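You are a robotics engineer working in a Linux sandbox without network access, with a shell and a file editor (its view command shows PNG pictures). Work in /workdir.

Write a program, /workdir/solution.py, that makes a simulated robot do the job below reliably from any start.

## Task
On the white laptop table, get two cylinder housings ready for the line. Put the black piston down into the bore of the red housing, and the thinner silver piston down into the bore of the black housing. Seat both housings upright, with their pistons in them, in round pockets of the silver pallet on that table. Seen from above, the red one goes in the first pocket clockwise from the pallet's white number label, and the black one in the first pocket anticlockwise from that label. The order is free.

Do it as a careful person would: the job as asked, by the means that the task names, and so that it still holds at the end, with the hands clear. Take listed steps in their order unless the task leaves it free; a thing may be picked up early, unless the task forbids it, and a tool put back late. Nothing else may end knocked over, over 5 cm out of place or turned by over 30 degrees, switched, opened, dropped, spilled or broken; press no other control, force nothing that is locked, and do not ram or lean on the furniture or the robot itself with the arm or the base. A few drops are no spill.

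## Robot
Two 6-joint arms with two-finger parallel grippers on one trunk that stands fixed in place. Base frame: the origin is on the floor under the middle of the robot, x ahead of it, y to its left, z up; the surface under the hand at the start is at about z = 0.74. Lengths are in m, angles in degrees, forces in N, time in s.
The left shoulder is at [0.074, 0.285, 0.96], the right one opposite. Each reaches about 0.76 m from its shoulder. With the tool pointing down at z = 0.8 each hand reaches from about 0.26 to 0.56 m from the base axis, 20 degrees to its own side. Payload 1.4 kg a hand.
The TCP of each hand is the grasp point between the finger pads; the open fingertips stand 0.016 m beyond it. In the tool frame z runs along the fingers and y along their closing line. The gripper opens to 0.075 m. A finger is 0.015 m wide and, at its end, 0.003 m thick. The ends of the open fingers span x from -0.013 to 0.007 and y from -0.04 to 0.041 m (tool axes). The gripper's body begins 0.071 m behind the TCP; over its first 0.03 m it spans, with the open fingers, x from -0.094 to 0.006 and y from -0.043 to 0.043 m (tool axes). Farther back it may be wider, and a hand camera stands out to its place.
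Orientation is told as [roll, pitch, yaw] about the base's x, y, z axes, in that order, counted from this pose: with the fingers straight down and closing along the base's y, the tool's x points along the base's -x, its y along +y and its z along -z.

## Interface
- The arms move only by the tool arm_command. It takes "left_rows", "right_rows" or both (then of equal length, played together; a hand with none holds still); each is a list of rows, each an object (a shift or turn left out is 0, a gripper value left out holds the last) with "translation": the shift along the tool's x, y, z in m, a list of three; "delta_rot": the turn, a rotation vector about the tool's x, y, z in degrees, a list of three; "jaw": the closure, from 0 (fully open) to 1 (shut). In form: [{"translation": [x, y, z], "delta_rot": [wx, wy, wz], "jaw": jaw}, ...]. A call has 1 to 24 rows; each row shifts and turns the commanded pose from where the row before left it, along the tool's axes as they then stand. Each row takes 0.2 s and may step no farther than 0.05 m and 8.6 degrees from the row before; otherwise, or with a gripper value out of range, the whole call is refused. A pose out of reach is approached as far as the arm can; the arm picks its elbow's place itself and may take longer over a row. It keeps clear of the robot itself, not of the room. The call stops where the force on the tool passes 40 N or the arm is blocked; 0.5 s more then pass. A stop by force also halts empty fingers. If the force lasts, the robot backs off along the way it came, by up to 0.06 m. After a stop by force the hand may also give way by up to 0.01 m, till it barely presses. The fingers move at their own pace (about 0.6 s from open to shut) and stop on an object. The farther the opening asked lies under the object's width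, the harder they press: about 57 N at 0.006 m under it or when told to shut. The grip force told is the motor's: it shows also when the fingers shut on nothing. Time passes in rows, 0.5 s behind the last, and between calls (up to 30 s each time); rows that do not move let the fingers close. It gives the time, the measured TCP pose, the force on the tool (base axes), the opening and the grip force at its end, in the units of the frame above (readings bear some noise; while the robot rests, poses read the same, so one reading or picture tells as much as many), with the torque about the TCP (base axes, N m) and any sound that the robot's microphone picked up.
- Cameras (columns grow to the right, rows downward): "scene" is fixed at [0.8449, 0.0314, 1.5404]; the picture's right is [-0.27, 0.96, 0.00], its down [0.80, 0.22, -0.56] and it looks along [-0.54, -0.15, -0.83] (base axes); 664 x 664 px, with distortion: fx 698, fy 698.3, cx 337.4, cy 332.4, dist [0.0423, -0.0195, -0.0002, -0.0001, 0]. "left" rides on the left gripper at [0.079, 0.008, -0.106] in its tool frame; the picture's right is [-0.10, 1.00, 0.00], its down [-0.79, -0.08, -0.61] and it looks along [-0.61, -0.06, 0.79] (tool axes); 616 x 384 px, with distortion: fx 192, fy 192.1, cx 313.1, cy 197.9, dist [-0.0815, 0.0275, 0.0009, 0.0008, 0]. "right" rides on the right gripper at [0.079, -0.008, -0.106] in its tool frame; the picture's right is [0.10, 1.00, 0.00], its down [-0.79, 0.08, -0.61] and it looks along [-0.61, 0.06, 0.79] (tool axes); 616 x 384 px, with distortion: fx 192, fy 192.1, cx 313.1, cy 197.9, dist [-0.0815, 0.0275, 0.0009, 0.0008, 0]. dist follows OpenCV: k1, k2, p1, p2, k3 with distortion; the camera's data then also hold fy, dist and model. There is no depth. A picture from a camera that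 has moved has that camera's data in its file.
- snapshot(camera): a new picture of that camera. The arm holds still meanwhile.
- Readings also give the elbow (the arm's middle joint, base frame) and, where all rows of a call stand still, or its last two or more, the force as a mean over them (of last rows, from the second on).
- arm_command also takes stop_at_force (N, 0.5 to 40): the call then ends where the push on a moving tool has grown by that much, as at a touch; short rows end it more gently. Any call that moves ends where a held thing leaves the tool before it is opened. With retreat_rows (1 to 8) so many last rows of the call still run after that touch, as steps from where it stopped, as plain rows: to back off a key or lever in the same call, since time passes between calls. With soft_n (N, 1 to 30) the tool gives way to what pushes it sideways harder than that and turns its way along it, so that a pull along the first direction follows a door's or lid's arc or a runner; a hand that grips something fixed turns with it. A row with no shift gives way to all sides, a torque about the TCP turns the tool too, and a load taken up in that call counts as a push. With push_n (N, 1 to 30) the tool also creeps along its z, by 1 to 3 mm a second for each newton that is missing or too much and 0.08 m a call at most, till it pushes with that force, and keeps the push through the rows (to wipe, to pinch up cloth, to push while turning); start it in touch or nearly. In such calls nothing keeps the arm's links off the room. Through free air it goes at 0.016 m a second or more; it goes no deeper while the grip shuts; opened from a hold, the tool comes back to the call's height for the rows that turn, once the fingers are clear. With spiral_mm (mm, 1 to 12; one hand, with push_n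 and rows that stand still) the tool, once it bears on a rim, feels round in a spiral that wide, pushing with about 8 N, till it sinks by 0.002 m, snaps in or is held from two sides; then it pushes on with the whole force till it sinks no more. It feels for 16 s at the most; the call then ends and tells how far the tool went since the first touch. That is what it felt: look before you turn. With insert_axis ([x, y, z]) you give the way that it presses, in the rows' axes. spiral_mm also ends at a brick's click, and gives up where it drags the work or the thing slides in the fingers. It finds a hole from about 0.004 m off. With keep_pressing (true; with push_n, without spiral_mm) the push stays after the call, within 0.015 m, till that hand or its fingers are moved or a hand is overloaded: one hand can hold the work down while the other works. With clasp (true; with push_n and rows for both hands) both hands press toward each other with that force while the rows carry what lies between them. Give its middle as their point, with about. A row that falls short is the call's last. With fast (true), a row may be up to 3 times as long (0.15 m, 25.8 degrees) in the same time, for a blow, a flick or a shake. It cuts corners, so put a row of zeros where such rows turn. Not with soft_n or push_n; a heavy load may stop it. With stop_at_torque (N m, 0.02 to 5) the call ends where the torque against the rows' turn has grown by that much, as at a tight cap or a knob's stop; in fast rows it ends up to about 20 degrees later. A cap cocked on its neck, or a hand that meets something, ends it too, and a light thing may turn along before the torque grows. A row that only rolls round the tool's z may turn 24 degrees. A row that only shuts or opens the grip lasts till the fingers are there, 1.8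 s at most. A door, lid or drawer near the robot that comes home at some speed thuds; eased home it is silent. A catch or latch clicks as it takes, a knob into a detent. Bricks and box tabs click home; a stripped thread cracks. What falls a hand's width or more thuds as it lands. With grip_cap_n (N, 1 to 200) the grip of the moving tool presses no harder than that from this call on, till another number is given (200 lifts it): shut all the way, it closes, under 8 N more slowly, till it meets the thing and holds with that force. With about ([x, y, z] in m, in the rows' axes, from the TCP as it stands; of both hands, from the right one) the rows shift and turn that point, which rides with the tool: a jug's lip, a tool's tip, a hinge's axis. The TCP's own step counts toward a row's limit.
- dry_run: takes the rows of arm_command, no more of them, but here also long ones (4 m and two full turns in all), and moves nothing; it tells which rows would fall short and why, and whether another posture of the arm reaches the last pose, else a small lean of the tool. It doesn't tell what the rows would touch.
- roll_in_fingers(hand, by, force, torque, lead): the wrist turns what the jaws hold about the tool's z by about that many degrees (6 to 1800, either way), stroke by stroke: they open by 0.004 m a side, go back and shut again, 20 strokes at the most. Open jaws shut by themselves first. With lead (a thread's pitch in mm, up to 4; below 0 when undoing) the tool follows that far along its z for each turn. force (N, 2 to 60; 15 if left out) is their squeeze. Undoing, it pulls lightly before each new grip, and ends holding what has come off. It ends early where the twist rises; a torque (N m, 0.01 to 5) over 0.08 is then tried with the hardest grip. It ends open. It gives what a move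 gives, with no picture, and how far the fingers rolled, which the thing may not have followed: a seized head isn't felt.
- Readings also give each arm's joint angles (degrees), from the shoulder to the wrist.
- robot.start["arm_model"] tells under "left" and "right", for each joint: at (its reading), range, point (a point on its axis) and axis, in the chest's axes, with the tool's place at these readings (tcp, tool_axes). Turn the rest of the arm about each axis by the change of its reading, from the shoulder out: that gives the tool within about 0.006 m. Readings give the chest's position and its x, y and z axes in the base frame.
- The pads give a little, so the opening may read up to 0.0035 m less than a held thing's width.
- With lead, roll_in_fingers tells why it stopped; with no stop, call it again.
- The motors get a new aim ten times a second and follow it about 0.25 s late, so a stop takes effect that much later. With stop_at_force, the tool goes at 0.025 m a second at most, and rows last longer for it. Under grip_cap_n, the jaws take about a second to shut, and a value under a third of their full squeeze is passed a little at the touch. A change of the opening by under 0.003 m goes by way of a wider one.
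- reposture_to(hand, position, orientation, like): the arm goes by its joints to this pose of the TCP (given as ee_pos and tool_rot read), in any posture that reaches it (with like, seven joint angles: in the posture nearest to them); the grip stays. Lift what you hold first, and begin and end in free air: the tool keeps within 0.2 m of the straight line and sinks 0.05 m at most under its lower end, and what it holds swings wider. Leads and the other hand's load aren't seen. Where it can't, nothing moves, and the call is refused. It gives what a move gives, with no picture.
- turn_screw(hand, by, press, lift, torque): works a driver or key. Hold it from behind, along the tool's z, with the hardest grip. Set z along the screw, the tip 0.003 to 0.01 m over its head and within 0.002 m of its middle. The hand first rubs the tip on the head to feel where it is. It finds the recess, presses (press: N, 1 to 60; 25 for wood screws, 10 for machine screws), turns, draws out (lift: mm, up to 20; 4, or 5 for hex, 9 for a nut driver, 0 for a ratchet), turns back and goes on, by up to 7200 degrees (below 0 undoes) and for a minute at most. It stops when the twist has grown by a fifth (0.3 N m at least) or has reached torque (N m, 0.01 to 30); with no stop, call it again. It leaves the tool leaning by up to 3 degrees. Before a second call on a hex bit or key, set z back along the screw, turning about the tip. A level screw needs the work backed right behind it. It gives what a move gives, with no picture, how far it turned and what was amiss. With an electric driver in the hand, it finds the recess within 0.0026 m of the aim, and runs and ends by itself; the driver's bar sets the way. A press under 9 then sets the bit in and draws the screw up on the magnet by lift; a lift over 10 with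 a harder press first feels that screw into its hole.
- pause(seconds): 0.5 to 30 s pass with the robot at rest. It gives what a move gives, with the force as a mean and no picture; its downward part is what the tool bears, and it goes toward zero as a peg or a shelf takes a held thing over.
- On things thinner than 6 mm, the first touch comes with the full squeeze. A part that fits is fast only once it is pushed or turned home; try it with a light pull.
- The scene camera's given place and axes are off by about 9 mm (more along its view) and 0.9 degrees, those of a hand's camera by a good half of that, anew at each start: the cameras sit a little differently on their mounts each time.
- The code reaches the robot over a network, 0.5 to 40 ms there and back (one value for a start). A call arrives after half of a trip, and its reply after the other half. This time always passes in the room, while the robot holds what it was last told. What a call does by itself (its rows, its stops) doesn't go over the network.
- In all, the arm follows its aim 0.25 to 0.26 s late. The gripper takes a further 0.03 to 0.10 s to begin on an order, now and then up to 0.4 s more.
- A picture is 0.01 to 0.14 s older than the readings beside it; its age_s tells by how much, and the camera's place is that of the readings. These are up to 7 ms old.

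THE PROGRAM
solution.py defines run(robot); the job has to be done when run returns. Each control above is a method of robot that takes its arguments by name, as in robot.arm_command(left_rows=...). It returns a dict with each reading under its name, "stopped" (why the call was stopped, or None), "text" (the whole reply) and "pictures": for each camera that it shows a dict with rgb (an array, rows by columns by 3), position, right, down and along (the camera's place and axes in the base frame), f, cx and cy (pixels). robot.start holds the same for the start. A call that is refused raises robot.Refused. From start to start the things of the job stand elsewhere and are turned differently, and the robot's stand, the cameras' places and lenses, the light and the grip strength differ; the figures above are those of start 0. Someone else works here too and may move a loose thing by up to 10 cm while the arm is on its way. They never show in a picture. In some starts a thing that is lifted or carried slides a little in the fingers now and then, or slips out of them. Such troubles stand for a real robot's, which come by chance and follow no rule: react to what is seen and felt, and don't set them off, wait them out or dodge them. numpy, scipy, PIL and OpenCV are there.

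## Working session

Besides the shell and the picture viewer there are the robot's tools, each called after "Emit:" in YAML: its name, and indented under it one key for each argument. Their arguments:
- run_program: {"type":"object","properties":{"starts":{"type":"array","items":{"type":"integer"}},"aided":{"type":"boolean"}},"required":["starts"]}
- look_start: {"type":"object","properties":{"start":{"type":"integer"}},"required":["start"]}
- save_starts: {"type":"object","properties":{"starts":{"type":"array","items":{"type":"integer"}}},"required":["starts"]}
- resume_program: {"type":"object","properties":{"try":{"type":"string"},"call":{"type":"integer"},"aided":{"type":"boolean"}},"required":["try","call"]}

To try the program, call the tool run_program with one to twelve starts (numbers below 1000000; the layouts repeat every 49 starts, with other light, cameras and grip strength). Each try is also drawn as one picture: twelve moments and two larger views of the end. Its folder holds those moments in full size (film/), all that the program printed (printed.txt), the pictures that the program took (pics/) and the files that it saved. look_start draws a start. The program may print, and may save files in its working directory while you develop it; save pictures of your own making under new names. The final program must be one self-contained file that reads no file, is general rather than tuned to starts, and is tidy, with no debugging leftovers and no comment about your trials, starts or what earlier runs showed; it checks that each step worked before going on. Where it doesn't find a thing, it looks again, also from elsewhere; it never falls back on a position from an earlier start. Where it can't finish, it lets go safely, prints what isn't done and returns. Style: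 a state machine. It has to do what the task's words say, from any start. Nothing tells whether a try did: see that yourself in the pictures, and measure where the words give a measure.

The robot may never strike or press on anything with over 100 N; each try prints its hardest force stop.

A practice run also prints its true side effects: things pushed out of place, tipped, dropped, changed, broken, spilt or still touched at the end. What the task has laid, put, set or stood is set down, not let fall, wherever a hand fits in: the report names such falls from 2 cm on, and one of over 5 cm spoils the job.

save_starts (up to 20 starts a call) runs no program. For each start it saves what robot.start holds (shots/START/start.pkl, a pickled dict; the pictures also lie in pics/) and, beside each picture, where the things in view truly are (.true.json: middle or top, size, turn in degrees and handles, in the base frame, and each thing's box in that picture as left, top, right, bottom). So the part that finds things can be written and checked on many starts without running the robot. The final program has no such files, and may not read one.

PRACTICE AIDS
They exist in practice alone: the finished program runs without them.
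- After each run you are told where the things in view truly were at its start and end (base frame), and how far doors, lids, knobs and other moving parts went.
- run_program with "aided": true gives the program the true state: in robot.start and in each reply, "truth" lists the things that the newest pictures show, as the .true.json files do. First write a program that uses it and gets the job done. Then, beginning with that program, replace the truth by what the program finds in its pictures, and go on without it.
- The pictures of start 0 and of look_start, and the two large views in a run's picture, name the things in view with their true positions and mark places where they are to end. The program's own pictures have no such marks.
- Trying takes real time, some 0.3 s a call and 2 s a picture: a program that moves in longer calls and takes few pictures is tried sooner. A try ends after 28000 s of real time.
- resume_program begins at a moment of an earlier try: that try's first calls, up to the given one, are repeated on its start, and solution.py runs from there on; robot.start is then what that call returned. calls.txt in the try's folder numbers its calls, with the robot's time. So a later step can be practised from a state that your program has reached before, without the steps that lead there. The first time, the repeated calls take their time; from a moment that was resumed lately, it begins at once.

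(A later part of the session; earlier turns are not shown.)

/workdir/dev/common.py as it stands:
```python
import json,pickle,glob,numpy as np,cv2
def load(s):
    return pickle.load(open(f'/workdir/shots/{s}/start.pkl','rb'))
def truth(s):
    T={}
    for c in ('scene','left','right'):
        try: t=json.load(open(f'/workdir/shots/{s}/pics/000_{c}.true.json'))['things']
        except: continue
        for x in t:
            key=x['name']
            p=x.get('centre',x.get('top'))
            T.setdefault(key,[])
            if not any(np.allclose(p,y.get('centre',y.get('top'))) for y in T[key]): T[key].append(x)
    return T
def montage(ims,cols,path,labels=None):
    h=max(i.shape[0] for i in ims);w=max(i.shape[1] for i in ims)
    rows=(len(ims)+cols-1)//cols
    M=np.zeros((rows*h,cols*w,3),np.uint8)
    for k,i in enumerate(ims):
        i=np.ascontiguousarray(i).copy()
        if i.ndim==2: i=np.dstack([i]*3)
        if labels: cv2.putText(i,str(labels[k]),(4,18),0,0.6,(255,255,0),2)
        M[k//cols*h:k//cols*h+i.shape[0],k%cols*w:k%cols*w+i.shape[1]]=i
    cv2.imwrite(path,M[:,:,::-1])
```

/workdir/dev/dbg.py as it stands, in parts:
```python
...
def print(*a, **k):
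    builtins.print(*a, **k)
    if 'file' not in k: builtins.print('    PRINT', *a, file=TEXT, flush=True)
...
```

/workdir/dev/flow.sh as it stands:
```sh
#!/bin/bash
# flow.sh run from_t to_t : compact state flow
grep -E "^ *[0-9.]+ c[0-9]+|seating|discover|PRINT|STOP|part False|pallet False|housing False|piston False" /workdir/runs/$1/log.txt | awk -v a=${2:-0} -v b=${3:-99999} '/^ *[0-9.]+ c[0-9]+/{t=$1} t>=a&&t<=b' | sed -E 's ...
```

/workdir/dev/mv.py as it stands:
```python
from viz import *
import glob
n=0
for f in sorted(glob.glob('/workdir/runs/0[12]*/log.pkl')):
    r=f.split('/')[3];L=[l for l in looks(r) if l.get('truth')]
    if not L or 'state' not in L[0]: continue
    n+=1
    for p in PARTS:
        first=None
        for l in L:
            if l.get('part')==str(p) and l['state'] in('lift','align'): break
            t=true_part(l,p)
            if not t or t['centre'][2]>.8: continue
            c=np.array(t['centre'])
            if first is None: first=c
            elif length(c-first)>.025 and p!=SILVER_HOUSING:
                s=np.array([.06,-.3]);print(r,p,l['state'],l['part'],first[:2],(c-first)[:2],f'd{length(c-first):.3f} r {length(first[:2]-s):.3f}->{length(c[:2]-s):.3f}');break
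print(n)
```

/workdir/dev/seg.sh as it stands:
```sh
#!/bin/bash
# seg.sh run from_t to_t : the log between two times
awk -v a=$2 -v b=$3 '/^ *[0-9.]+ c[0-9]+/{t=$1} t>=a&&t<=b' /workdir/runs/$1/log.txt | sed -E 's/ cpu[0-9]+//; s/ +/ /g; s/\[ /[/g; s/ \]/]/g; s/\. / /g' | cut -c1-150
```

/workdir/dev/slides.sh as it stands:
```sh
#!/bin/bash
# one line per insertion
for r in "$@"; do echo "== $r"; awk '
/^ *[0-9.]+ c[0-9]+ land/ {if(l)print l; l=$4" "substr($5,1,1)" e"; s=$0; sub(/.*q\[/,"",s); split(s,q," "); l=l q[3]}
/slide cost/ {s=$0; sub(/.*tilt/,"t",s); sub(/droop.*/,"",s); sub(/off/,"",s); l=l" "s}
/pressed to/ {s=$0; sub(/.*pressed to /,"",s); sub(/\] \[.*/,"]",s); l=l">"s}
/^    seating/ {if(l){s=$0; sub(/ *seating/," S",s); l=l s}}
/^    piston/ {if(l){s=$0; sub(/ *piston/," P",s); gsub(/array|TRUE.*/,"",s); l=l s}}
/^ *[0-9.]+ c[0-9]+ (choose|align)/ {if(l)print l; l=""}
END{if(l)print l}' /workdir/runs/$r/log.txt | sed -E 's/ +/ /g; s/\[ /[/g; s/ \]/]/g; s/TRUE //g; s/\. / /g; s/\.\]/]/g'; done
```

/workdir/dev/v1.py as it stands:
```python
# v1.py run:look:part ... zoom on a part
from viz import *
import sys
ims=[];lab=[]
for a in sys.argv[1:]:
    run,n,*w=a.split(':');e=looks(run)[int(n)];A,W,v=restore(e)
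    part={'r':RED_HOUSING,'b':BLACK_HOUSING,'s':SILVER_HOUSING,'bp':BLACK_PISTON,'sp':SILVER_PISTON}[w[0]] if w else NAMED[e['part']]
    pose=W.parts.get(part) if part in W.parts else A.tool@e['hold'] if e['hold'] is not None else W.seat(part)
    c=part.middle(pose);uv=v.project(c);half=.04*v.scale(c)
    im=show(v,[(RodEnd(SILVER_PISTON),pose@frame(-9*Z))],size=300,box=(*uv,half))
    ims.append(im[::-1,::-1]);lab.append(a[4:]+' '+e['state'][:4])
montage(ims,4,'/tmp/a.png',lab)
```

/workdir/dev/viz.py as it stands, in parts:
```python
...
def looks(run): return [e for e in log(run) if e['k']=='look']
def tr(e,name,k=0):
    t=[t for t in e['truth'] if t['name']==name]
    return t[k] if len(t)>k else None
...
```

Emit:
run_program:
  starts: [15,13,47,11,9,16,18,19,20,21,22,23]
  aided: true

```text
start 15: the program ran to its end; ended at 515 s after 237 calls; force stops 0; side effects: none; picture: runs/021_start15/film.png
truly, at the start (base frame, m): large piston middle [0.557, -0.174, 0.752], turned -127.0 degrees; housing red top [0.663, -0.218, 0.743], turned 17.0 degrees; small piston middle [0.597, -0.378, 0.752], turned 112.0 degrees; housing black top [0.377, -0.137, 0.76], turned -53.0 degrees; large-bore housing middle [0.663, -0.218, 0.752], turned 7.0 degrees; fourth pocket of pallet 04 top [0.479, 0.162, 0.777], turned 113.0 degrees; small-bore housing middle [0.385, -0.132, 0.76], turned -53.0 degrees; second pocket of pallet 04 top [0.376, 0.119, 0.777], turned 113.0 degrees; network plug tab middle [0.379, -0.215, 0.765], turned to -0.0 degrees (shut 0.0, open 18.0); network plug middle [0.379, -0.214, 0.754], turned -137.0 degrees; laptop middle [0.263, -0.378, 0.752], turned -137.0 degrees; carrier pallet middle [0.44, 0.109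, 0.76], turned 113.0 degrees; large-bore housing middle [0.552, -0.339, 0.752], turned 135.0 degrees; laptop lid middle [0.394, -0.518, 0.869], turned to 125.1 degrees (shut 0.0, open 135.0); network lead middle [0.549, -0.046, 0.745]
truly, at the end (base frame, m): large piston middle [0.495, 0.159, 0.792], turned -87.0 degrees; housing red top [0.495, 0.159, 0.78], turned 72.0 degrees; small piston middle [0.394, 0.109, 0.792], turned -128.0 degrees; housing black top [0.394, 0.109, 0.78], turned 155.0 degrees; large-bore housing middle [0.495, 0.159, 0.789], turned 62.0 degrees; fourth pocket of pallet 04 top [0.494, 0.16, 0.777], turned 117.0 degrees; small-bore housing middle [0.394, 0.109, 0.789], turned -111.0 degrees; second pocket of pallet 04 top [0.395, 0.109, 0.777], turned 117.0 degrees; laptop lid middle [0.394, -0.518, 0.869], turned to 125.1 degrees (shut 0.0, open 135.0); laptop middle [0.263, -0.378, 0.752], turned -137.0 degrees; network plug tab middle [0.379, -0.215, 0.765], turned to -0.0 degrees (shut 0.0, open 18.0)
truly, parts that move: network plug tab turns from 0 (shut) to 18 (open) degrees: -0 at the start, -0 to -0 on the way, -0 at the end; laptop lid turns from 0 (shut) to 135 (open) degrees: 125.1 at the start, 125.1 to 125.1 on the way, 125.1 at the end; air pressure knob turns from 0 (shut) to 240 (open) degrees: 180 at the start, 180 to 180 on the way, 180 at the end
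the red housing is not seated
Done: both housings are in their pockets, each with its piston.

start 13: the program ran to its end; ended at 280 s after 168 calls; force stops 0; side effects: none; picture: runs/021_start13/film.png
truly, at the start (base frame, m): large piston middle [0.665, -0.219, 0.752], turned 80.0 degrees; housing red top [0.606, -0.366, 0.743], turned 146.0 degrees; small piston middle [0.546, -0.392, 0.752], turned -152.0 degrees; housing black top [0.52, -0.346, 0.743], turned -142.0 degrees; large-bore housing middle [0.606, -0.366, 0.752], turned 136.0 degrees; fourth pocket of pallet 04 top [0.39, -0.13, 0.777], turned -13.0 degrees; small-bore housing middle [0.52, -0.346, 0.752], turned -48.0 degrees; second pocket of pallet 04 top [0.415, -0.022, 0.777], turned -13.0 degrees; carrier pallet middle [0.369, -0.068, 0.76], turned -13.0 degrees; network plug tab middle [0.344, -0.321, 0.765], turned to -0.0 degrees (shut 0.0, open 18.0); network plug middle [0.344, -0.32, 0.754], turned -137.0 degrees; laptop lid middle [0.358, -0.624, 0.869], turned to 125.1 degrees (shut 0.0, open 135.0); laptop middle [0.228, -0.484, 0.752], turned -137.0 degrees; large-bore housing middle [0.516, -0.445, 0.752], turned 135.0 degrees; network lead middle [0.514, -0.152, 0.745]
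truly, at the end (base frame, m): large piston middle [0.389, -0.13, 0.792], turned 92.0 degrees; housing red top [0.389, -0.13, 0.78], turned 169.0 degrees; small piston middle [0.414, -0.023, 0.792], turned -107.0 degrees; housing black top [0.414, -0.022, 0.78], turned -89.0 degrees; large-bore housing middle [0.389, -0.13, 0.789], turned 159.0 degrees; fourth pocket of pallet 04 top [0.39, -0.13, 0.777], turned -13.0 degrees; small-bore housing middle [0.414, -0.022, 0.789], turned 5.0 degrees; second pocket of pallet 04 top [0.415, -0.022, 0.777], turned -13.0 degrees; laptop lid middle [0.358, -0.624, 0.869], turned to 125.1 degrees (shut 0.0, open 135.0); laptop middle [0.228, -0.484, 0.752], turned -137.0 degrees; network plug tab middle [0.344, -0.321, 0.765], turned to -0.0 degrees (shut 0.0, open 18.0); network plug middle [0.344, -0.32, 0.754], turned -137.0 degrees
truly, parts that move: network plug tab turns from 0 (shut) to 18 (open) degrees: -0 at the start, -0 to -0 on the way, -0 at the end; laptop lid turns from 0 (shut) to 135 (open) degrees: 125.1 at the start, 125.1 to 125.1 on the way, 125.1 at the end; air pressure knob turns from 0 (shut) to 240 (open) degrees: 180 at the start, 180 to 180 on the way, 180 at the end
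Done: both housings are in their pockets, each with its piston.

start 47: the program ran to its end; ended at 687 s after 292 calls; force stops 0; side effects: none; picture: runs/021_start47/film.png
truly, at the start (base frame, m): large piston middle [0.624, -0.069, 0.752], turned -151.0 degrees; housing red top [0.637, -0.152, 0.743], turned 170.0 degrees; small piston middle [0.438, -0.416, 0.752], turned -40.0 degrees; housing black top [0.468, -0.095, 0.743], turned -85.0 degrees; large-bore housing middle [0.637, -0.152, 0.752], turned 160.0 degrees; fourth pocket of pallet 04 top [0.405, 0.142, 0.777], turned 134.0 degrees; small-bore housing middle [0.468, -0.095, 0.752], turned 9.0 degrees; second pocket of pallet 04 top [0.325, 0.065, 0.777], turned 134.0 degrees; carrier pallet middle [0.388, 0.078, 0.76], turned 134.0 degrees; network plug tab middle [0.308, -0.215, 0.765], turned to -0.0 degrees (shut 0.0, open 18.0); network plug middle [0.309, -0.214, 0.754], turned -137.0 degrees; network lead middle [0.479, -0.046, 0.745]; laptop middle [0.192, -0.378, 0.752], turned -137.0 degrees; large-bore housing middle [0.481, -0.339, 0.752], turned 135.0 degrees; laptop lid middle [0.323, -0.518, 0.869], turned to 125.1 degrees (shut 0.0, open 135.0)
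truly, at the end (base frame, m): large piston middle [0.404, 0.14, 0.792], turned -124.0 degrees; housing red top [0.405, 0.141, 0.78], turned -150.0 degrees; small piston middle [0.331, 0.066, 0.805], turned -80.0 degrees; housing black top [0.324, 0.064, 0.78], turned -58.0 degrees; large-bore housing middle [0.405, 0.141, 0.789], turned -160.0 degrees; fourth pocket of pallet 04 top [0.405, 0.142, 0.777], turned 134.0 degrees; small-bore housing middle [0.324, 0.064, 0.789], turned 36.0 degrees; second pocket of pallet 04 top [0.325, 0.065, 0.777], turned 134.0 degrees; laptop lid middle [0.324, -0.518, 0.868], turned to 125.7 degrees (shut 0.0, open 135.0); laptop middle [0.192, -0.378, 0.752], turned -137.0 degrees; network plug tab middle [0.308, -0.215, 0.765], turned to -0.0 degrees (shut 0.0, open 18.0); network plug middle [0.309, -0.214, 0.754], turned -137.0 degrees; large-bore housing middle [0.481, -0.339, 0.752], turned 135.0 degrees
truly, parts that move: network plug tab turns from 0 (shut) to 18 (open) degrees: -0 at the start, -0 to -0 on the way, -0 at the end; laptop lid turns from 0 (shut) to 135 (open) degrees: 125.1 at the start, 125.1 to 125.7 on the way, 125.7 at the end; air pressure knob turns from 0 (shut) to 240 (open) degrees: 180 at the start, 180 to 180 on the way, 180 at the end
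the silver piston is not seated
Not done: the silver piston is not in its place.

start 11: the program ran to its end; ended at 358 s after 199 calls; force stops 0; side effects: none; picture: runs/021_start11/film.png
truly, at the start (base frame, m): large piston middle [0.731, -0.168, 0.752], turned -147.0 degrees; housing red top [0.664, -0.234, 0.743], turned -119.0 degrees; small piston middle [0.52, -0.233, 0.752], turned -57.0 degrees; housing black top [0.53, -0.076, 0.743], turned 1.0 degrees; large-bore housing middle [0.664, -0.234, 0.752], turned -129.0 degrees; fourth pocket of pallet 04 top [0.435, 0.167, 0.777], turned 173.0 degrees; small-bore housing middle [0.53, -0.076, 0.752], turned 95.0 degrees; second pocket of pallet 04 top [0.422, 0.057, 0.777], turned 173.0 degrees; network plug tab middle [0.379, -0.215, 0.765], turned to -0.0 degrees (shut 0.0, open 18.0); network plug middle [0.379, -0.214, 0.754], turned -137.0 degrees; carrier pallet middle [0.462, 0.107, 0.76], turned 173.0 degrees; laptop middle [0.263, -0.378, 0.752], turned -137.0 degrees; laptop lid middle [0.394, -0.518, 0.869], turned to 125.1 degrees (shut 0.0, open 135.0); large-bore housing middle [0.552, -0.339, 0.752], turned 135.0 degrees; network lead middle [0.549, -0.046, 0.745]
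truly, at the end (base frame, m): large piston middle [0.436, 0.168, 0.792], turned -129.0 degrees; housing red top [0.436, 0.168, 0.78], turned -83.0 degrees; small piston middle [0.422, 0.06, 0.792], turned -26.0 degrees; housing black top [0.422, 0.06, 0.78], turned 66.0 degrees; large-bore housing middle [0.436, 0.168, 0.789], turned -93.0 degrees; fourth pocket of pallet 04 top [0.437, 0.169, 0.777], turned 172.0 degrees; small-bore housing middle [0.422, 0.06, 0.789], turned 160.0 degrees; second pocket of pallet 04 top [0.422, 0.059, 0.777], turned 172.0 degrees; laptop lid middle [0.394, -0.518, 0.869], turned to 125.1 degrees (shut 0.0, open 135.0); laptop middle [0.263, -0.378, 0.752], turned -137.0 degrees; network plug tab middle [0.379, -0.215, 0.765], turned to -0.0 degrees (shut 0.0, open 18.0); network plug middle [0.379, -0.214, 0.754], turned -137.0 degrees
truly, parts that move: network plug tab turns from 0 (shut) to 18 (open) degrees: -0 at the start, -0 to -0 on the way, -0 at the end; laptop lid turns from 0 (shut) to 135 (open) degrees: 125.1 at the start, 125.1 to 125.1 on the way, 125.1 at the end; air pressure knob turns from 0 (shut) to 240 (open) degrees: 180 at the start, 180 to 180 on the way, 180 at the end
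Done: both housings are in their pockets, each with its piston.

start 9: the program ran to its end; ended at 309 s after 169 calls; force stops 0; side effects: none; picture: runs/021_start9/film.png
truly, at the start (base frame, m): large piston middle [0.61, -0.204, 0.752], turned 57.0 degrees; housing red top [0.588, -0.293, 0.743], turned 112.0 degrees; small piston middle [0.51, -0.245, 0.752], turned -127.0 degrees; housing black top [0.357, -0.058, 0.743], turned -12.0 degrees; large-bore housing middle [0.588, -0.293, 0.752], turned 102.0 degrees; fourth pocket of pallet 04 top [0.293, 0.047, 0.777], turned 138.0 degrees; small-bore housing middle [0.357, -0.058, 0.752], turned 82.0 degrees; second pocket of pallet 04 top [0.219, -0.035, 0.777], turned 138.0 degrees; carrier pallet middle [0.281, -0.018, 0.76], turned 138.0 degrees; network plug tab middle [0.344, -0.25, 0.765], turned to -0.0 degrees (shut 0.0, open 18.0); network plug middle [0.344, -0.25, 0.754], turned -137.0 degrees; laptop middle [0.228, -0.413, 0.752], turned -137.0 degrees; laptop lid middle [0.358, -0.553, 0.869], turned to 125.1 degrees (shut 0.0, open 135.0); network lead middle [0.514, -0.081, 0.745]; large-bore housing middle [0.516, -0.375, 0.752], turned 135.0 degrees
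truly, at the end (base frame, m): large piston middle [0.293, 0.047, 0.792], turned 108.0 degrees; housing red top [0.293, 0.046, 0.78], turned 165.0 degrees; small piston middle [0.219, -0.036, 0.792], turned -25.0 degrees; housing black top [0.219, -0.036, 0.78], turned 50.0 degrees; large-bore housing middle [0.293, 0.046, 0.789], turned 155.0 degrees; fourth pocket of pallet 04 top [0.294, 0.047, 0.777], turned 138.0 degrees; small-bore housing middle [0.219, -0.036, 0.789], turned 144.0 degrees; second pocket of pallet 04 top [0.219, -0.035, 0.777], turned 138.0 degrees; laptop lid middle [0.358, -0.553, 0.869], turned to 125.1 degrees (shut 0.0, open 135.0); laptop middle [0.228, -0.413, 0.752], turned -137.0 degrees; network plug tab middle [0.344, -0.25, 0.765], turned to -0.0 degrees (shut 0.0, open 18.0); network plug middle [0.344, -0.25, 0.754], turned -137.0 degrees
truly, parts that move: network plug tab turns from 0 (shut) to 18 (open) degrees: -0 at the start, -0 to -0 on the way, -0 at the end; laptop lid turns from 0 (shut) to 135 (open) degrees: 125.1 at the start, 125.1 to 125.1 on the way, 125.1 at the end; air pressure knob turns from 0 (shut) to 240 (open) degrees: 180 at the start, 180 to 180 on the way, 180 at the end
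Done: both housings are in their pockets, each with its piston.

start 16: the program ran to its end; ended at 226 s after 137 calls; force stops 0; side effects: none; picture: runs/021_start16/film.png
truly, at the start (base frame, m): large piston middle [0.619, -0.306, 0.752], turned -139.0 degrees; housing red top [0.602, -0.226, 0.743], turned -127.0 degrees; small piston middle [0.5, -0.332, 0.752], turned 22.0 degrees; housing black top [0.491, -0.238, 0.743], turned -146.0 degrees; large-bore housing middle [0.602, -0.226, 0.752], turned -137.0 degrees; fourth pocket of pallet 04 top [0.433, -0.056, 0.777], turned 48.0 degrees; small-bore housing middle [0.491, -0.238, 0.752], turned -52.0 degrees; second pocket of pallet 04 top [0.351, 0.018, 0.777], turned 48.0 degrees; network plug tab middle [0.344, -0.321, 0.765], turned to -0.0 degrees (shut 0.0, open 18.0); network plug middle [0.344, -0.32, 0.754], turned -137.0 degrees; carrier pallet middle [0.369, -0.044, 0.76], turned 48.0 degrees; large-bore housing middle [0.516, -0.445, 0.752], turned 135.0 degrees; laptop middle [0.228, -0.484, 0.752], turned -137.0 degrees; laptop lid middle [0.358, -0.624, 0.869], turned to 125.1 degrees (shut 0.0, open 135.0); network lead middle [0.514, -0.152, 0.745]; paper sheet middle [0.757, -0.406, 0.74]
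truly, at the end (base frame, m): large piston middle [0.432, -0.056, 0.792], turned -114.0 degrees; housing red top [0.433, -0.056, 0.78], turned -102.0 degrees; small piston middle [0.351, 0.018, 0.792], turned 75.0 degrees; housing black top [0.351, 0.018, 0.78], turned -147.0 degrees; large-bore housing middle [0.433, -0.056, 0.789], turned -112.0 degrees; fourth pocket of pallet 04 top [0.434, -0.056, 0.777], turned 48.0 degrees; small-bore housing middle [0.351, 0.018, 0.789], turned -53.0 degrees; second pocket of pallet 04 top [0.351, 0.018, 0.777], turned 48.0 degrees; laptop lid middle [0.358, -0.624, 0.869], turned to 125.1 degrees (shut 0.0, open 135.0); laptop middle [0.228, -0.484, 0.752], turned -137.0 degrees; network plug tab middle [0.344, -0.321, 0.765], turned to -0.0 degrees (shut 0.0, open 18.0); network plug middle [0.344, -0.32, 0.754], turned -137.0 degrees
truly, parts that move: network plug tab turns from 0 (shut) to 18 (open) degrees: -0 at the start, -0 to -0 on the way, -0 at the end; laptop lid turns from 0 (shut) to 135 (open) degrees: 125.1 at the start, 125.1 to 125.1 on the way, 125.1 at the end; air pressure knob turns from 0 (shut) to 240 (open) degrees: 180 at the start, 180 to 180 on the way, 180 at the end
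Done: both housings are in their pockets, each with its piston.

start 18: the program ran to its end; ended at 235 s after 136 calls; force stops 0; side effects: none; picture: runs/021_start18/film.png
truly, at the start (base frame, m): large piston middle [0.626, -0.19, 0.752], turned -130.0 degrees; housing red top [0.608, -0.253, 0.743], turned -1.0 degrees; small piston middle [0.433, -0.387, 0.752], turned 5.0 degrees; housing black top [0.372, -0.251, 0.743], turned 87.0 degrees; large-bore housing middle [0.608, -0.253, 0.752], turned -11.0 degrees; fourth pocket of pallet 04 top [0.375, -0.122, 0.777], turned 10.0 degrees; small-bore housing middle [0.372, -0.251, 0.752], turned -179.0 degrees; second pocket of pallet 04 top [0.356, -0.013, 0.777], turned 10.0 degrees; carrier pallet middle [0.332, -0.073, 0.76], turned 10.0 degrees; network plug tab middle [0.308, -0.285, 0.765], turned to -0.0 degrees (shut 0.0, open 18.0); network plug middle [0.309, -0.285, 0.754], turned -137.0 degrees; laptop middle [0.192, -0.448, 0.752], turned -137.0 degrees; laptop lid middle [0.323, -0.588, 0.869], turned to 125.1 degrees (shut 0.0, open 135.0); network lead middle [0.479, -0.116, 0.745]; large-bore housing middle [0.481, -0.41, 0.752], turned 135.0 degrees
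truly, at the end (base frame, m): large piston middle [0.375, -0.122, 0.792], turned -105.0 degrees; housing red top [0.374, -0.122, 0.78], turned 22.0 degrees; small piston middle [0.355, -0.013, 0.792], turned 72.0 degrees; housing black top [0.355, -0.013, 0.78], turned -169.0 degrees; large-bore housing middle [0.374, -0.122, 0.789], turned 12.0 degrees; fourth pocket of pallet 04 top [0.375, -0.122, 0.777], turned 10.0 degrees; small-bore housing middle [0.355, -0.013, 0.789], turned -75.0 degrees; second pocket of pallet 04 top [0.356, -0.013, 0.777], turned 10.0 degrees; laptop lid middle [0.323, -0.588, 0.869], turned to 125.1 degrees (shut 0.0, open 135.0); laptop middle [0.192, -0.448, 0.752], turned -137.0 degrees; network plug tab middle [0.308, -0.285, 0.765], turned to -0.0 degrees (shut 0.0, open 18.0); network plug middle [0.309, -0.285, 0.754], turned -137.0 degrees; large-bore housing middle [0.481, -0.41, 0.752], turned 135.0 degrees
truly, parts that move: network plug tab turns from 0 (shut) to 18 (open) degrees: -0 at the start, -0 to -0 on the way, -0 at the end; laptop lid turns from 0 (shut) to 135 (open) degrees: 125.1 at the start, 125.1 to 125.1 on the way, 125.1 at the end; air pressure knob turns from 0 (shut) to 240 (open) degrees: 180 at the start, 180 to 180 on the way, 180 at the end
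Done: both housings are in their pockets, each with its piston.

start 19: the program ran to its end; ended at 351 s after 225 calls; force stops 0; side effects: none; picture: runs/021_start19/film.png
truly, at the start (base frame, m): large piston middle [0.708, -0.111, 0.752], turned -32.0 degrees; housing red top [0.589, -0.226, 0.743], turned 47.0 degrees; small piston middle [0.566, -0.32, 0.752], turned -136.0 degrees; housing black top [0.653, -0.263, 0.743], turned 96.0 degrees; large-bore housing middle [0.589, -0.226, 0.752], turned 37.0 degrees; fourth pocket of pallet 04 top [0.491, -0.006, 0.777], turned 35.0 degrees; small-bore housing middle [0.653, -0.263, 0.752], turned -170.0 degrees; second pocket of pallet 04 top [0.428, 0.086, 0.777], turned 35.0 degrees; carrier pallet middle [0.431, 0.021, 0.76], turned 35.0 degrees; network plug tab middle [0.414, -0.25, 0.765], turned to -0.0 degrees (shut 0.0, open 18.0); network plug middle [0.415, -0.25, 0.754], turned -137.0 degrees; laptop middle [0.298, -0.413, 0.752], turned -137.0 degrees; laptop lid middle [0.429, -0.553, 0.869], turned to 125.1 degrees (shut 0.0, open 135.0); network lead middle [0.585, -0.081, 0.745]; large-bore housing middle [0.587, -0.375, 0.752], turned 135.0 degrees
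truly, at the end (base frame, m): large piston middle [0.488, -0.01, 0.792], turned -10.0 degrees; housing red top [0.488, -0.011, 0.78], turned 86.0 degrees; small piston middle [0.428, 0.083, 0.792], turned -87.0 degrees; housing black top [0.428, 0.083, 0.78], turned 140.0 degrees; large-bore housing middle [0.488, -0.011, 0.789], turned 76.0 degrees; fourth pocket of pallet 04 top [0.489, -0.01, 0.777], turned 33.0 degrees; small-bore housing middle [0.428, 0.083, 0.789], turned -126.0 degrees; second pocket of pallet 04 top [0.429, 0.083, 0.777], turned 33.0 degrees; laptop lid middle [0.429, -0.553, 0.869], turned to 125.1 degrees (shut 0.0, open 135.0); laptop middle [0.298, -0.413, 0.752], turned -137.0 degrees; network plug tab middle [0.414, -0.25, 0.765], turned to -0.0 degrees (shut 0.0, open 18.0); network plug middle [0.415, -0.25, 0.754], turned -137.0 degrees
truly, parts that move: network plug tab turns from 0 (shut) to 18 (open) degrees: -0 at the start, -0 to -0 on the way, -0 at the end; laptop lid turns from 0 (shut) to 135 (open) degrees: 125.1 at the start, 125.1 to 125.1 on the way, 125.1 at the end; air pressure knob turns from 0 (shut) to 240 (open) degrees: 180 at the start, 180 to 180 on the way, 180 at the end
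the red housing is not seated
Done: both housings are in their pockets, each with its piston.

start 20: the program ran to its end; ended at 234 s after 133 calls; force stops 0; side effects: none; picture: runs/021_start20/film.png
truly, at the start (base frame, m): large piston middle [0.564, -0.272, 0.752], turned 21.0 degrees; housing red top [0.629, -0.158, 0.743], turned 103.0 degrees; small piston middle [0.455, -0.298, 0.752], turned 140.0 degrees; housing black top [0.416, -0.124, 0.743], turned -118.0 degrees; large-bore housing middle [0.629, -0.158, 0.752], turned 93.0 degrees; fourth pocket of pallet 04 top [0.328, 0.034, 0.777], turned 149.0 degrees; small-bore housing middle [0.416, -0.124, 0.752], turned -24.0 degrees; second pocket of pallet 04 top [0.271, -0.061, 0.777], turned 149.0 degrees; carrier pallet middle [0.328, -0.031, 0.76], turned 149.0 degrees; network plug tab middle [0.308, -0.215, 0.765], turned to -0.0 degrees (shut 0.0, open 18.0); network plug middle [0.309, -0.214, 0.754], turned -137.0 degrees; laptop middle [0.192, -0.378, 0.752], turned -137.0 degrees; laptop lid middle [0.323, -0.518, 0.869], turned to 125.1 degrees (shut 0.0, open 135.0); network lead middle [0.479, -0.045, 0.745]; large-bore housing middle [0.481, -0.339, 0.752], turned 135.0 degrees
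truly, at the end (base frame, m): large piston middle [0.328, 0.034, 0.792], turned 72.0 degrees; housing red top [0.327, 0.034, 0.78], turned 141.0 degrees; small piston middle [0.271, -0.061, 0.792], turned -177.0 degrees; housing black top [0.271, -0.061, 0.78], turned -47.0 degrees; large-bore housing middle [0.327, 0.034, 0.789], turned 131.0 degrees; fourth pocket of pallet 04 top [0.328, 0.034, 0.777], turned 149.0 degrees; small-bore housing middle [0.271, -0.061, 0.789], turned 47.0 degrees; second pocket of pallet 04 top [0.271, -0.061, 0.777], turned 149.0 degrees; laptop lid middle [0.323, -0.518, 0.869], turned to 125.1 degrees (shut 0.0, open 135.0); laptop middle [0.192, -0.378, 0.752], turned -137.0 degrees; network plug tab middle [0.308, -0.215, 0.765], turned to -0.0 degrees (shut 0.0, open 18.0); network plug middle [0.309, -0.214, 0.754], turned -137.0 degrees; large-bore housing middle [0.481, -0.339, 0.752], turned 135.0 degrees
truly, parts that move: network plug tab turns from 0 (shut) to 18 (open) degrees: -0 at the start, -0 to -0 on the way, -0 at the end; laptop lid turns from 0 (shut) to 135 (open) degrees: 125.1 at the start, 125.1 to 125.1 on the way, 125.1 at the end; air pressure knob turns from 0 (shut) to 240 (open) degrees: 180 at the start, 180 to 180 on the way, 180 at the end
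Done: both housings are in their pockets, each with its piston.

start 21: the program ran to its end; ended at 235 s after 134 calls; force stops 0; side effects: none; picture: runs/021_start21/film.png
truly, at the start (base frame, m): large piston middle [0.695, -0.196, 0.752], turned 26.0 degrees; housing red top [0.635, -0.264, 0.743], turned 109.0 degrees; small piston middle [0.485, -0.28, 0.752], turned 26.0 degrees; housing black top [0.418, -0.258, 0.743], turned 121.0 degrees; large-bore housing middle [0.635, -0.264, 0.752], turned 99.0 degrees; fourth pocket of pallet 04 top [0.369, 0.028, 0.777], turned -106.0 degrees; small-bore housing middle [0.418, -0.258, 0.752], turned -145.0 degrees; second pocket of pallet 04 top [0.476, -0.002, 0.777], turned -106.0 degrees; network plug tab middle [0.344, -0.25, 0.765], turned to -0.0 degrees (shut 0.0, open 18.0); network plug middle [0.344, -0.25, 0.754], turned -137.0 degrees; laptop lid middle [0.358, -0.553, 0.869], turned to 125.1 degrees (shut 0.0, open 135.0); laptop middle [0.228, -0.413, 0.752], turned -137.0 degrees; carrier pallet middle [0.432, 0.046, 0.76], turned -106.0 degrees; large-bore housing middle [0.516, -0.375, 0.752], turned 135.0 degrees; network lead middle [0.514, -0.081, 0.745]; charging lead middle [0.369, -0.654, 0.745]
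truly, at the end (base frame, m): large piston middle [0.367, 0.028, 0.792], turned 69.0 degrees; housing red top [0.368, 0.028, 0.78], turned 153.0 degrees; small piston middle [0.475, -0.003, 0.792], turned 62.0 degrees; housing black top [0.475, -0.003, 0.78], turned 143.0 degrees; large-bore housing middle [0.368, 0.028, 0.789], turned 143.0 degrees; fourth pocket of pallet 04 top [0.369, 0.029, 0.777], turned -106.0 degrees; small-bore housing middle [0.475, -0.003, 0.789], turned -123.0 degrees; second pocket of pallet 04 top [0.475, -0.002, 0.777], turned -106.0 degrees; laptop lid middle [0.358, -0.553, 0.869], turned to 125.1 degrees (shut 0.0, open 135.0); laptop middle [0.228, -0.413, 0.752], turned -137.0 degrees; network plug tab middle [0.344, -0.25, 0.765], turned to -0.0 degrees (shut 0.0, open 18.0); network plug middle [0.344, -0.25, 0.754], turned -137.0 degrees
truly, parts that move: network plug tab turns from 0 (shut) to 18 (open) degrees: -0 at the start, -0 to -0 on the way, -0 at the end; laptop lid turns from 0 (shut) to 135 (open) degrees: 125.1 at the start, 125.1 to 125.1 on the way, 125.1 at the end; air pressure knob turns from 0 (shut) to 240 (open) degrees: 180 at the start, 180 to 180 on the way, 180 at the end
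Done: both housings are in their pockets, each with its piston.

start 22: the program ran to its end; ended at 279 s after 161 calls; force stops 0; side effects: none; picture: runs/021_start22/film.png
truly, at the start (base frame, m): large piston middle [0.576, -0.152, 0.752], turned 97.0 degrees; housing red top [0.513, -0.32, 0.743], turned -126.0 degrees; small piston middle [0.447, -0.346, 0.752], turned -133.0 degrees; housing black top [0.373, -0.25, 0.743], turned 172.0 degrees; large-bore housing middle [0.513, -0.32, 0.752], turned -136.0 degrees; fourth pocket of pallet 04 top [0.255, 0.019, 0.777], turned -174.0 degrees; small-bore housing middle [0.373, -0.25, 0.752], turned -94.0 degrees; second pocket of pallet 04 top [0.267, -0.091, 0.777], turned -174.0 degrees; network plug tab middle [0.308, -0.285, 0.765], turned to -0.0 degrees (shut 0.0, open 18.0); network plug middle [0.309, -0.285, 0.754], turned -137.0 degrees; laptop lid middle [0.323, -0.588, 0.869], turned to 125.1 degrees (shut 0.0, open 135.0); laptop middle [0.192, -0.448, 0.752], turned -137.0 degrees; large-bore housing middle [0.481, -0.41, 0.752], turned 135.0 degrees; air shut-off valve middle [0.727, 0.55, 0.853], turned to 90.0 degrees (shut 0.0, open 90.0); emergency stop middle [0.537, 0.742, 0.87], slid to 0.0 (shut 0.0, open 0.007); main switch middle [0.773, 0.504, 0.853], turned to 90.0 degrees (shut 0.0, open 90.0)
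truly, at the end (base frame, m): large piston middle [0.256, 0.017, 0.792], turned 145.0 degrees; housing red top [0.255, 0.018, 0.78], turned -46.0 degrees; small piston middle [0.266, -0.092, 0.792], turned -60.0 degrees; housing black top [0.266, -0.092, 0.78], turned -110.0 degrees; large-bore housing middle [0.255, 0.018, 0.789], turned -56.0 degrees; fourth pocket of pallet 04 top [0.255, 0.019, 0.777], turned -174.0 degrees; small-bore housing middle [0.266, -0.092, 0.789], turned -16.0 degrees; second pocket of pallet 04 top [0.267, -0.091, 0.777], turned -174.0 degrees; laptop lid middle [0.323, -0.588, 0.869], turned to 125.1 degrees (shut 0.0, open 135.0); laptop middle [0.192, -0.448, 0.752], turned -137.0 degrees; network plug tab middle [0.308, -0.285, 0.765], turned to -0.0 degrees (shut 0.0, open 18.0); network plug middle [0.309, -0.285, 0.754], turned -137.0 degrees; large-bore housing middle [0.481, -0.41, 0.752], turned 135.0 degrees
truly, parts that move: network plug tab turns from 0 (shut) to 18 (open) degrees: -0 at the start, -0 to -0 on the way, -0 at the end; laptop lid turns from 0 (shut) to 135 (open) degrees: 125.1 at the start, 125.1 to 125.1 on the way, 125.1 at the end; air shut-off valve turns from 0 (shut) to 90 (open) degrees: 90 at the start, 90 to 90 on the way, 90 at the end; emergency stop slides from 0 (shut) to 7 (open) mm: 0 at the start, 0 to 0 on the way, 0 at the end; main switch turns from 0 (shut) to 90 (open) degrees: 90 at the start, 90 to 90 on the way, 90 at the end; colour check key slides from 0 (shut) to 4 (open) mm: -0 at the start, -0 to -0 on the way, -0 at the end; air pressure knob turns from 0 (shut) to 240 (open) degrees: 180 at the start, 180 to 180 on the way, 180 at the end
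Done: both housings are in their pockets, each with its piston.

start 23: the program ran to its end; ended at 274 s after 168 calls; force stops 0; side effects: none; picture: runs/021_start23/film.png
truly, at the start (base frame, m): large piston middle [0.696, -0.144, 0.752], turned -151.0 degrees; housing red top [0.552, -0.227, 0.743], turned -44.0 degrees; small piston middle [0.472, -0.335, 0.752], turned -95.0 degrees; housing black top [0.491, -0.135, 0.743], turned 122.0 degrees; large-bore housing middle [0.552, -0.227, 0.752], turned -54.0 degrees; fourth pocket of pallet 04 top [0.384, -0.048, 0.777], turned -39.0 degrees; small-bore housing middle [0.491, -0.135, 0.752], turned -144.0 degrees; second pocket of pallet 04 top [0.454, 0.038, 0.777], turned -39.0 degrees; network plug tab middle [0.344, -0.25, 0.765], turned to -0.0 degrees (shut 0.0, open 18.0); network plug middle [0.344, -0.25, 0.754], turned -137.0 degrees; carrier pallet middle [0.393, 0.017, 0.76], turned -39.0 degrees; laptop middle [0.228, -0.413, 0.752], turned -137.0 degrees; laptop lid middle [0.358, -0.553, 0.869], turned to 125.1 degrees (shut 0.0, open 135.0); large-bore housing middle [0.516, -0.375, 0.752], turned 135.0 degrees; network lead middle [0.514, -0.081, 0.745]
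truly, at the end (base frame, m): large piston middle [0.384, -0.048, 0.792], turned -136.0 degrees; housing red top [0.384, -0.048, 0.78], turned 28.0 degrees; small piston middle [0.455, 0.039, 0.792], turned -57.0 degrees; housing black top [0.455, 0.039, 0.78], turned 147.0 degrees; large-bore housing middle [0.384, -0.048, 0.789], turned 18.0 degrees; fourth pocket of pallet 04 top [0.385, -0.048, 0.777], turned -39.0 degrees; small-bore housing middle [0.455, 0.039, 0.789], turned -119.0 degrees; second pocket of pallet 04 top [0.454, 0.039, 0.777], turned -39.0 degrees; laptop lid middle [0.358, -0.553, 0.869], turned to 125.1 degrees (shut 0.0, open 135.0); laptop middle [0.228, -0.413, 0.752], turned -137.0 degrees; network plug tab middle [0.344, -0.25, 0.765], turned to -0.0 degrees (shut 0.0, open 18.0); network plug middle [0.344, -0.25, 0.754], turned -137.0 degrees
truly, parts that move: network plug tab turns from 0 (shut) to 18 (open) degrees: -0 at the start, -0 to -0 on the way, -0 at the end; laptop lid turns from 0 (shut) to 135 (open) degrees: 125.1 at the start, 125.1 to 125.1 on the way, 125.1 at the end; air pressure knob turns from 0 (shut) to 240 (open) degrees: 180 at the start, 180 to 180 on the way, 180 at the end
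Done: both housings are in their pockets, each with its piston.
```

```bash
cd /workdir/dev
python st.py 021; ./flow.sh 021_start47 200 | cut -c1-1500
```

```text
housing 32 ok 25
021:15 303 b RETRY c2.2 t8 l57 fh8 e139 y44 r40  (-7 -1 4) (5 -3 4) (5 -5 2)
021:15 314 b RETRY c2.2 t8 l55 fh7 e138 y43 r40  (-4 0 4) (6 -2 4) (6 -4 3)
021:15 326 b ok c2.2 t8 l54 fh7 e135 y41 r39  (-4 0 4) (6 -3 4) (7 -4 2)
021:19 158 r RETRY c1.7 t-8 l22 fh15 e79 y-2 r1  (8 0 2) (2 1 2) (-1 1 3) (-5 1 3)
021:19 179 r RETRY c1.7 t-8 l22 fh15 e80 y-2 r1  (7 -0 2) (2 -0 2) (-2 0 3) (-4 0 2)
021:19 200 r BAD c1.7 t-8 l22 fh15 e82 y-1 r1  (8 -0 3) (2 1 3) (0 1 4) (-4 2 3)
021:21 84 b ok c1.6 t-8 l19 fh15 e79 y-1 r-0  (6 2 1) (1 1 2) (-1 2 1)
021:9 140 b RETRY c0.9 t8 l-9 fh14 e95 y-3 r26  (-7 0 5) (1 1 5) (2 0 5) (2 1 5) (3 1 2)
021:9 153 b RETRY c0.9 t8 l-9 fh13 e95 y-3 r25  (-5 1 4) (1 1 5) (2 1 5) (2 1 5) (3 1 2)
021:9 168 b ok c0.9 t8 l-9 fh13 e95 y-3 r25  (-5 1 4) (-0 1 5) (2 1 5) (2 0 2)
piston 27 ok 23
021:22 182 b RETRY c0.0 t20 l35 fh10 e108 y-8 r-8  (-8 0 -1) (5 0 -4) (2 0 -4)
021:22 197 b RETRY c0.0 t20 l35 fh10 e108 y-7 r-8  (-6 1 -2) (5 2 -5) (1 2 -6)
021:47 319 s RETRY c3.1 t-14 l-24 fh13 e78 y-23 r65  (4 -0 -4) (2 1 -5) (1 2 -4) (-5 2 -6)
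021:47 330 s BAD c3.1 t-14 l-24 fh13 e78 y-23 r65  (5 0 -2) (2 -0 -5) (-0 0 -4) (-3 1 -6)
021:9 273 s ok c1.0 t20 l34 fh11 e109 y-33 r-67  (-8 -0 -1) (2 2 -5) (1 2 -6)
201 carry bp r|205 align bp r|216 land bp r|218 slide bp r|226 inspect bp r|seating 0.60 TRUE [0. -1. 12.] t0|228 choose bp r|228 examine sp r|239 search sp r|disc True [431. -418.5 740. ] 0|239 choose sp r|239 examine sp r|251 choose sp r|251 approach sp r|297 grip sp r|300 lift sp r|303 carry sp r|310 align sp r|319 land sp r|320 slide sp r|327 align sp r|330 land sp r|332 slide sp r|340 inspect sp r|seating 0.29 TRUE [-1. -1. 12.] t0|p False (array([1., -1., 7.]), 10.6) TRUE [ 6. 1. 28.] t56|seating 0.56 TRUE [-1. -1. 12.] t0|p False (array([-1., 1., 2.]), 9.8) TRUE [6. 1. 28.] t56|seating -0.50 TRUE [-1. -1. 12.] t0|p False (array([-1., -1., 4.]), 5.6) TRUE [6. 1. 28.] t56|seating 0.35 TRUE [-1. -1. 12.] t0|p False (array([0.5, 1. , 10. ]), 11.9) TRUE [ 6. 1. 28.] t56|PRINT the sp is not seated|361 search sp r|disc no|361 search sp r|disc no|373 search sp r|disc no|388 search sp r|disc no|403 search sp r|disc no|414 search sp r|disc no|428 search sp r|disc no|435 search sp r|disc no|443 search sp r|disc no|456 search sp r|disc no|470 search sp r|disc no|470 search sp r|disc no|477 search sp r|disc no|491 search sp r|disc no|507 search sp r|disc True [612.2 -382.6 740. ] 0|519 choose sp r|519 approach sp r|533 choose sp r|533 approach sp r|541 choose sp r|541 examine sp r|547 choose sp r|547 approach sp r|553 choose sp r|553 approach sp r|566 grip sp r|573 examine sp r|576 choose sp r|576 approach sp r|583 choose sp r|583 approach sp r|589 choose sp r|589 approach sp r|par
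```

```bash
cd /workdir/dev; ./seg.sh 021_start47 296 341 | grep -v "correct\|pallet True" | head -48; ./flow.sh 021_start47 580 | cut -c1-700
```

```text
 297.8 c144 grip silver piston r w24.3 q[-5 66 61 70 22 -23.]
 grasp error (tool) [-1.6 0.9 -0.]
 300.6 c147 lift silver piston r w7.4 q[-5 66 61 70 22 -23.]
 look 35 right
 hold [-3.8 0.2 30.2] lean -22.8 change [1.2 0.2 0.7] 1.3 
 303.7 c150 carry silver piston r w7.4 q[4 65 55 63 25 -28.]
 310.3 c152 align silver piston r w7.4 q[40 44 77 56 -21 66.]
 look 36 right
 hold [-4.4 0.1 30.1] lean -24.3 change [-0.5 -0.1 -0.1] -1.4 est [5.6 -0.5 64.9] t14 TRUE [6 -2 70.] t15
 housing True [0.6 0.1 0.1] tilt 0.0
 look 37 right
 hold [-4.5 0.1 30.1] lean -24.3 change [-0.1 0.1 0.1] 0.0 est [3.4 0.2 44.2] t13 TRUE [1 0 50.] t14
 housing True [0.6 0 0.1] tilt 0.0
 before nudge [5.3 -1.2 7.4]
 finger height 12.7
 319.1 c159 land silver piston r w7.4 q[40 47 78 53 -23 65.]
 slide cost 3.1 tilt -14 off [4.5 0.2 7.9] droop [0.1 -0.2 -0.2 0.3 -0.4 0.1]
 pressed to [3.8 -0.3 -4.4] [0.1, -0.4, 2.9]
 320.7 c160 slide silver piston r w7.4 q[40 47 80 50 -23 66.]
 pressed to [1.6 1 -4.9] [5.7, 4.0, 0.9]
 pressed to [0.9 2 -4.5] [6.1, 3.8, -0.5]
 pressed to [-5.3 2.3 -5.8] [-7.2, -5.4, 0.7]
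 327.5 c164 align silver piston r w7.4 q[40 52 64 70 -24 66.]
 look 38 right
 hold [-4.4 0 30.4] lean -24.1 change [0.1 -0.1 0.2] 0.2 est [1.2 1.5 63.4] t13 TRUE [-1 0 69.] t14
 housing True [-0.7 0 0.1] tilt 0.0
 look 39 right
 hold [-4.6 0.1 30.4] lean -24.2 change [-0.1 0.1 0.1] -0.0 est [2.2 2.4 47.8] t14 TRUE [0 1 54.] t14
 housing True [-0.8 0 0.1] tilt 0.0
 before nudge [6.7 -0.3 11.4]
 finger height 13.0
 330.8 c168 land silver piston r w7.4 q[40 46 78 52 -23 65.]
 slide cost 3.1 tilt -14 off [6.7 -0.3 11.4] droop [0.1 -0.4 -0.2 0.3 -0.3 0.1]
 pressed to [5.1 0 -1.7] [-0.4, 0.5, 0.7]
 332.6 c169 slide silver piston r w7.4 q[40 47 80 50 -23 65.]
 pressed to [1.8 -0.1 -5.2] [4.3, 2.6, 0.1]
 pressed to [-0.4 0 -3.9] [6.7, 4.9, -0.4]
 pressed to [-3.3 0.9 -5.8] [-2.8, -2.3, 1.9]
 340.9 c175 inspect silver piston r w12.4 q[40 51 64 70 -23 66.]
 look 40 right
 fit black housing x7 merit 0.65 sup 0.49 seen 1.00 ev 24 z 778.4 tilt 1.4
 seating 0.29 TRUE [-1 -1 12.] t0
 housing True [-0.8 -0.5 0.1] tilt 0.2
 piston False (array([1., -1., 7.]), 10.6) TRUE [6 1 28.] t56
 look 41 right
 fit black housing x7 merit 0.64 sup 0.50 seen 1.00 ev 27 z 777.0 tilt 2.3
 seating 0.56 TRUE [-1 -1 12.] t0
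 housing True [-0.7 -0.5 -0.1] tilt 0.1
583 choose sp r|583 approach sp r|589 choose sp r|589 approach sp r|part False |604 search sp r|disc no|609 search sp r|disc no|616 search sp r|disc no|623 search sp r|disc no|635 search sp r|disc no|635 search sp r|disc no|635 search sp r|disc no|643 search sp r|disc no|653 give_up sp r|653 choose sp r|653 inspect bp r|seating 0.63 TRUE [0. -1. 12.] t0|673 choose bp r|673 inspect bh r|seating 0.37 TRUE [-1. -1. 12.] t0|676 choose bh r|676 finish None r|PRINT Not done: the sp is not in its place.|
```

```bash
cd /workdir/dev; ./flow.sh 021_start15 50 260 | cut -c1-900; ./slides.sh 021_start15 | cut -c1-220 | head -4; python - <<'E'
from viz import *
last=None
for e in looks('021_start47'):
    t=tr(e,'laptop lid') if e['truth'] else None
    if t:
        k=t.get('value',t.get('angle',t['centre']))
        if k!=last: print(e['n'],round(e['t']),e['state'],{a:b for a,b in t.items() if a not in('name','size')});last=k
E
```

```text
63 choose rh r|63 approach rh r|79 grip rh r|82 lift rh r|85 carry rh r|85 put_aside rh r|97 choose rh r|97 approach rh r|120 grip rh r|123 lift rh r|125 carry rh r|129 align rh r|133 land rh r|136 slide rh r|143 inspect rh r|seating 1.13 TRUE [-1. -1. 12.] t0|144 choose rh r|186 calibrate bh l|203 choose bh l|203 examine bh l|236 choose bh l|236 approach bh l|
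== 021_start15
red h e60 t 8 [-5.8 0 15.9] >[-5.3 1.6 2.9]>[3.3 2.5 1.7]>[8.2 2.5 1] S 1.13 [-1 -1 12] t0
black h e139 t 8 [-4.5 -0.5 16.3] >[-7.1 -1 4.5]>[5.1 -3.1 3.7]>[4.9 -4.6 1.7]
black h e138 t 8 [-8.1 0.4 12.2] >[-4.4 0.5 4.3]>[6.1 -2.2 3.9]>[6.3 -3.6 3.1]
0 8 survey {'centre': [0.323, -0.518, 0.869], 'handles': [[0.37, -0.568, 0.968]], 'moves': 'turns', 'axis': [0.73, 0.68, 0.0], 'pivot': [0.273, -0.465, 0.769], 'now': 125.1, 'shut_open': [0.0, 135.0]}
71 602 approach {'centre': [0.323, -0.518, 0.868], 'handles': [[0.371, -0.57, 0.967]], 'moves': 'turns', 'axis': [0.73, 0.68, 0.0], 'pivot': [0.273, -0.465, 0.769], 'now': 125.6, 'shut_open': [0.0, 135.0]}
78 644 search {'centre': [0.324, -0.518, 0.868], 'handles': [[0.371, -0.57, 0.966]], 'moves': 'turns', 'axis': [0.73, 0.68, 0.0], 'pivot': [0.273, -0.465, 0.769], 'now': 125.7, 'shut_open': [0.0, 135.0]}
```

```bash
cd /workdir/dev; ./seg.sh 021_start47 583 605 | grep -v "correct\|pallet True\|^ fit" | head -24; ./flow.sh 021_start15 260 | cut -c1-700
```

```text
 583.3 c255 choose silver piston r w23.9 q[-12 58 60 30 8 42.]
 583.3 c255 approach silver piston r w23.9 q[-12 58 60 30 8 42.]
 grasp cost 2.5 lean 75 skew -0 far [-9.1 -10.1 58.5] at [649.3 -400.8 745.2] tilt 40
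 look 68 right
 part True moved [2.4 2.5 0.9] tilt 50
 589.4 c259 choose silver piston r w23.9 q[-12 58 61 26 8 34.]
 589.4 c259 approach silver piston r w23.9 q[-12 58 61 26 8 34.]
 grasp cost 3.4 lean 75 skew 0 far [-14.1 -13.8 56.7] at [651.7 -398.2 746.1] tilt 50
 look 69 right
 part True moved [4.3 -6.2 0.3] tilt 53
 look 70 right
 part True moved [2 0 -0.] tilt 52
 short by 12 [-0.1 0.8 0.5 -0 -0.1 -0.1]
 look 71 right
 part False moved [0 0 0.] tilt 52
 short by 15 [-0.2 -1 -0.8 0.6 -0.1 -0.3]
 604.5 c270 search silver piston r w23.9 q[-15 65 49 36 -0 37.]
 look 72 right
 discover silver piston False False False
280 grip bh l|283 lift bh l|285 carry bh l|293 align bh l|303 land bh l|305 slide bh l|310 align bh l|314 land bh l|316 slide bh l|321 align bh l|326 land bh l|328 slide bh l|335 inspect bh l|seating 0.65 TRUE [0. 1. 12.] t0|339 choose bh l|339 approach bp l|353 grip bp l|356 lift bp l|359 carry bp l|363 align bp l|370 land bp l|372 slide bp l|379 inspect bp l|seating 0.74 TRUE [-1. 0. 12.] t0|381 choose bp l|391 approach sp r|409 grip sp r|412 lift sp r|415 carry sp r|423 align sp r|428 land sp r|429 slide sp r|436 inspect sp r|seating 0.28 TRUE [-1. 0. 12.] t0|438 choose sp r|438 inspect bp r|seating -0.50 TRUE [-1. 0. 12.] t0|seating -0.24 TRUE [-1. 0. 12.] t0|PRINT the rh is not seated|4
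```

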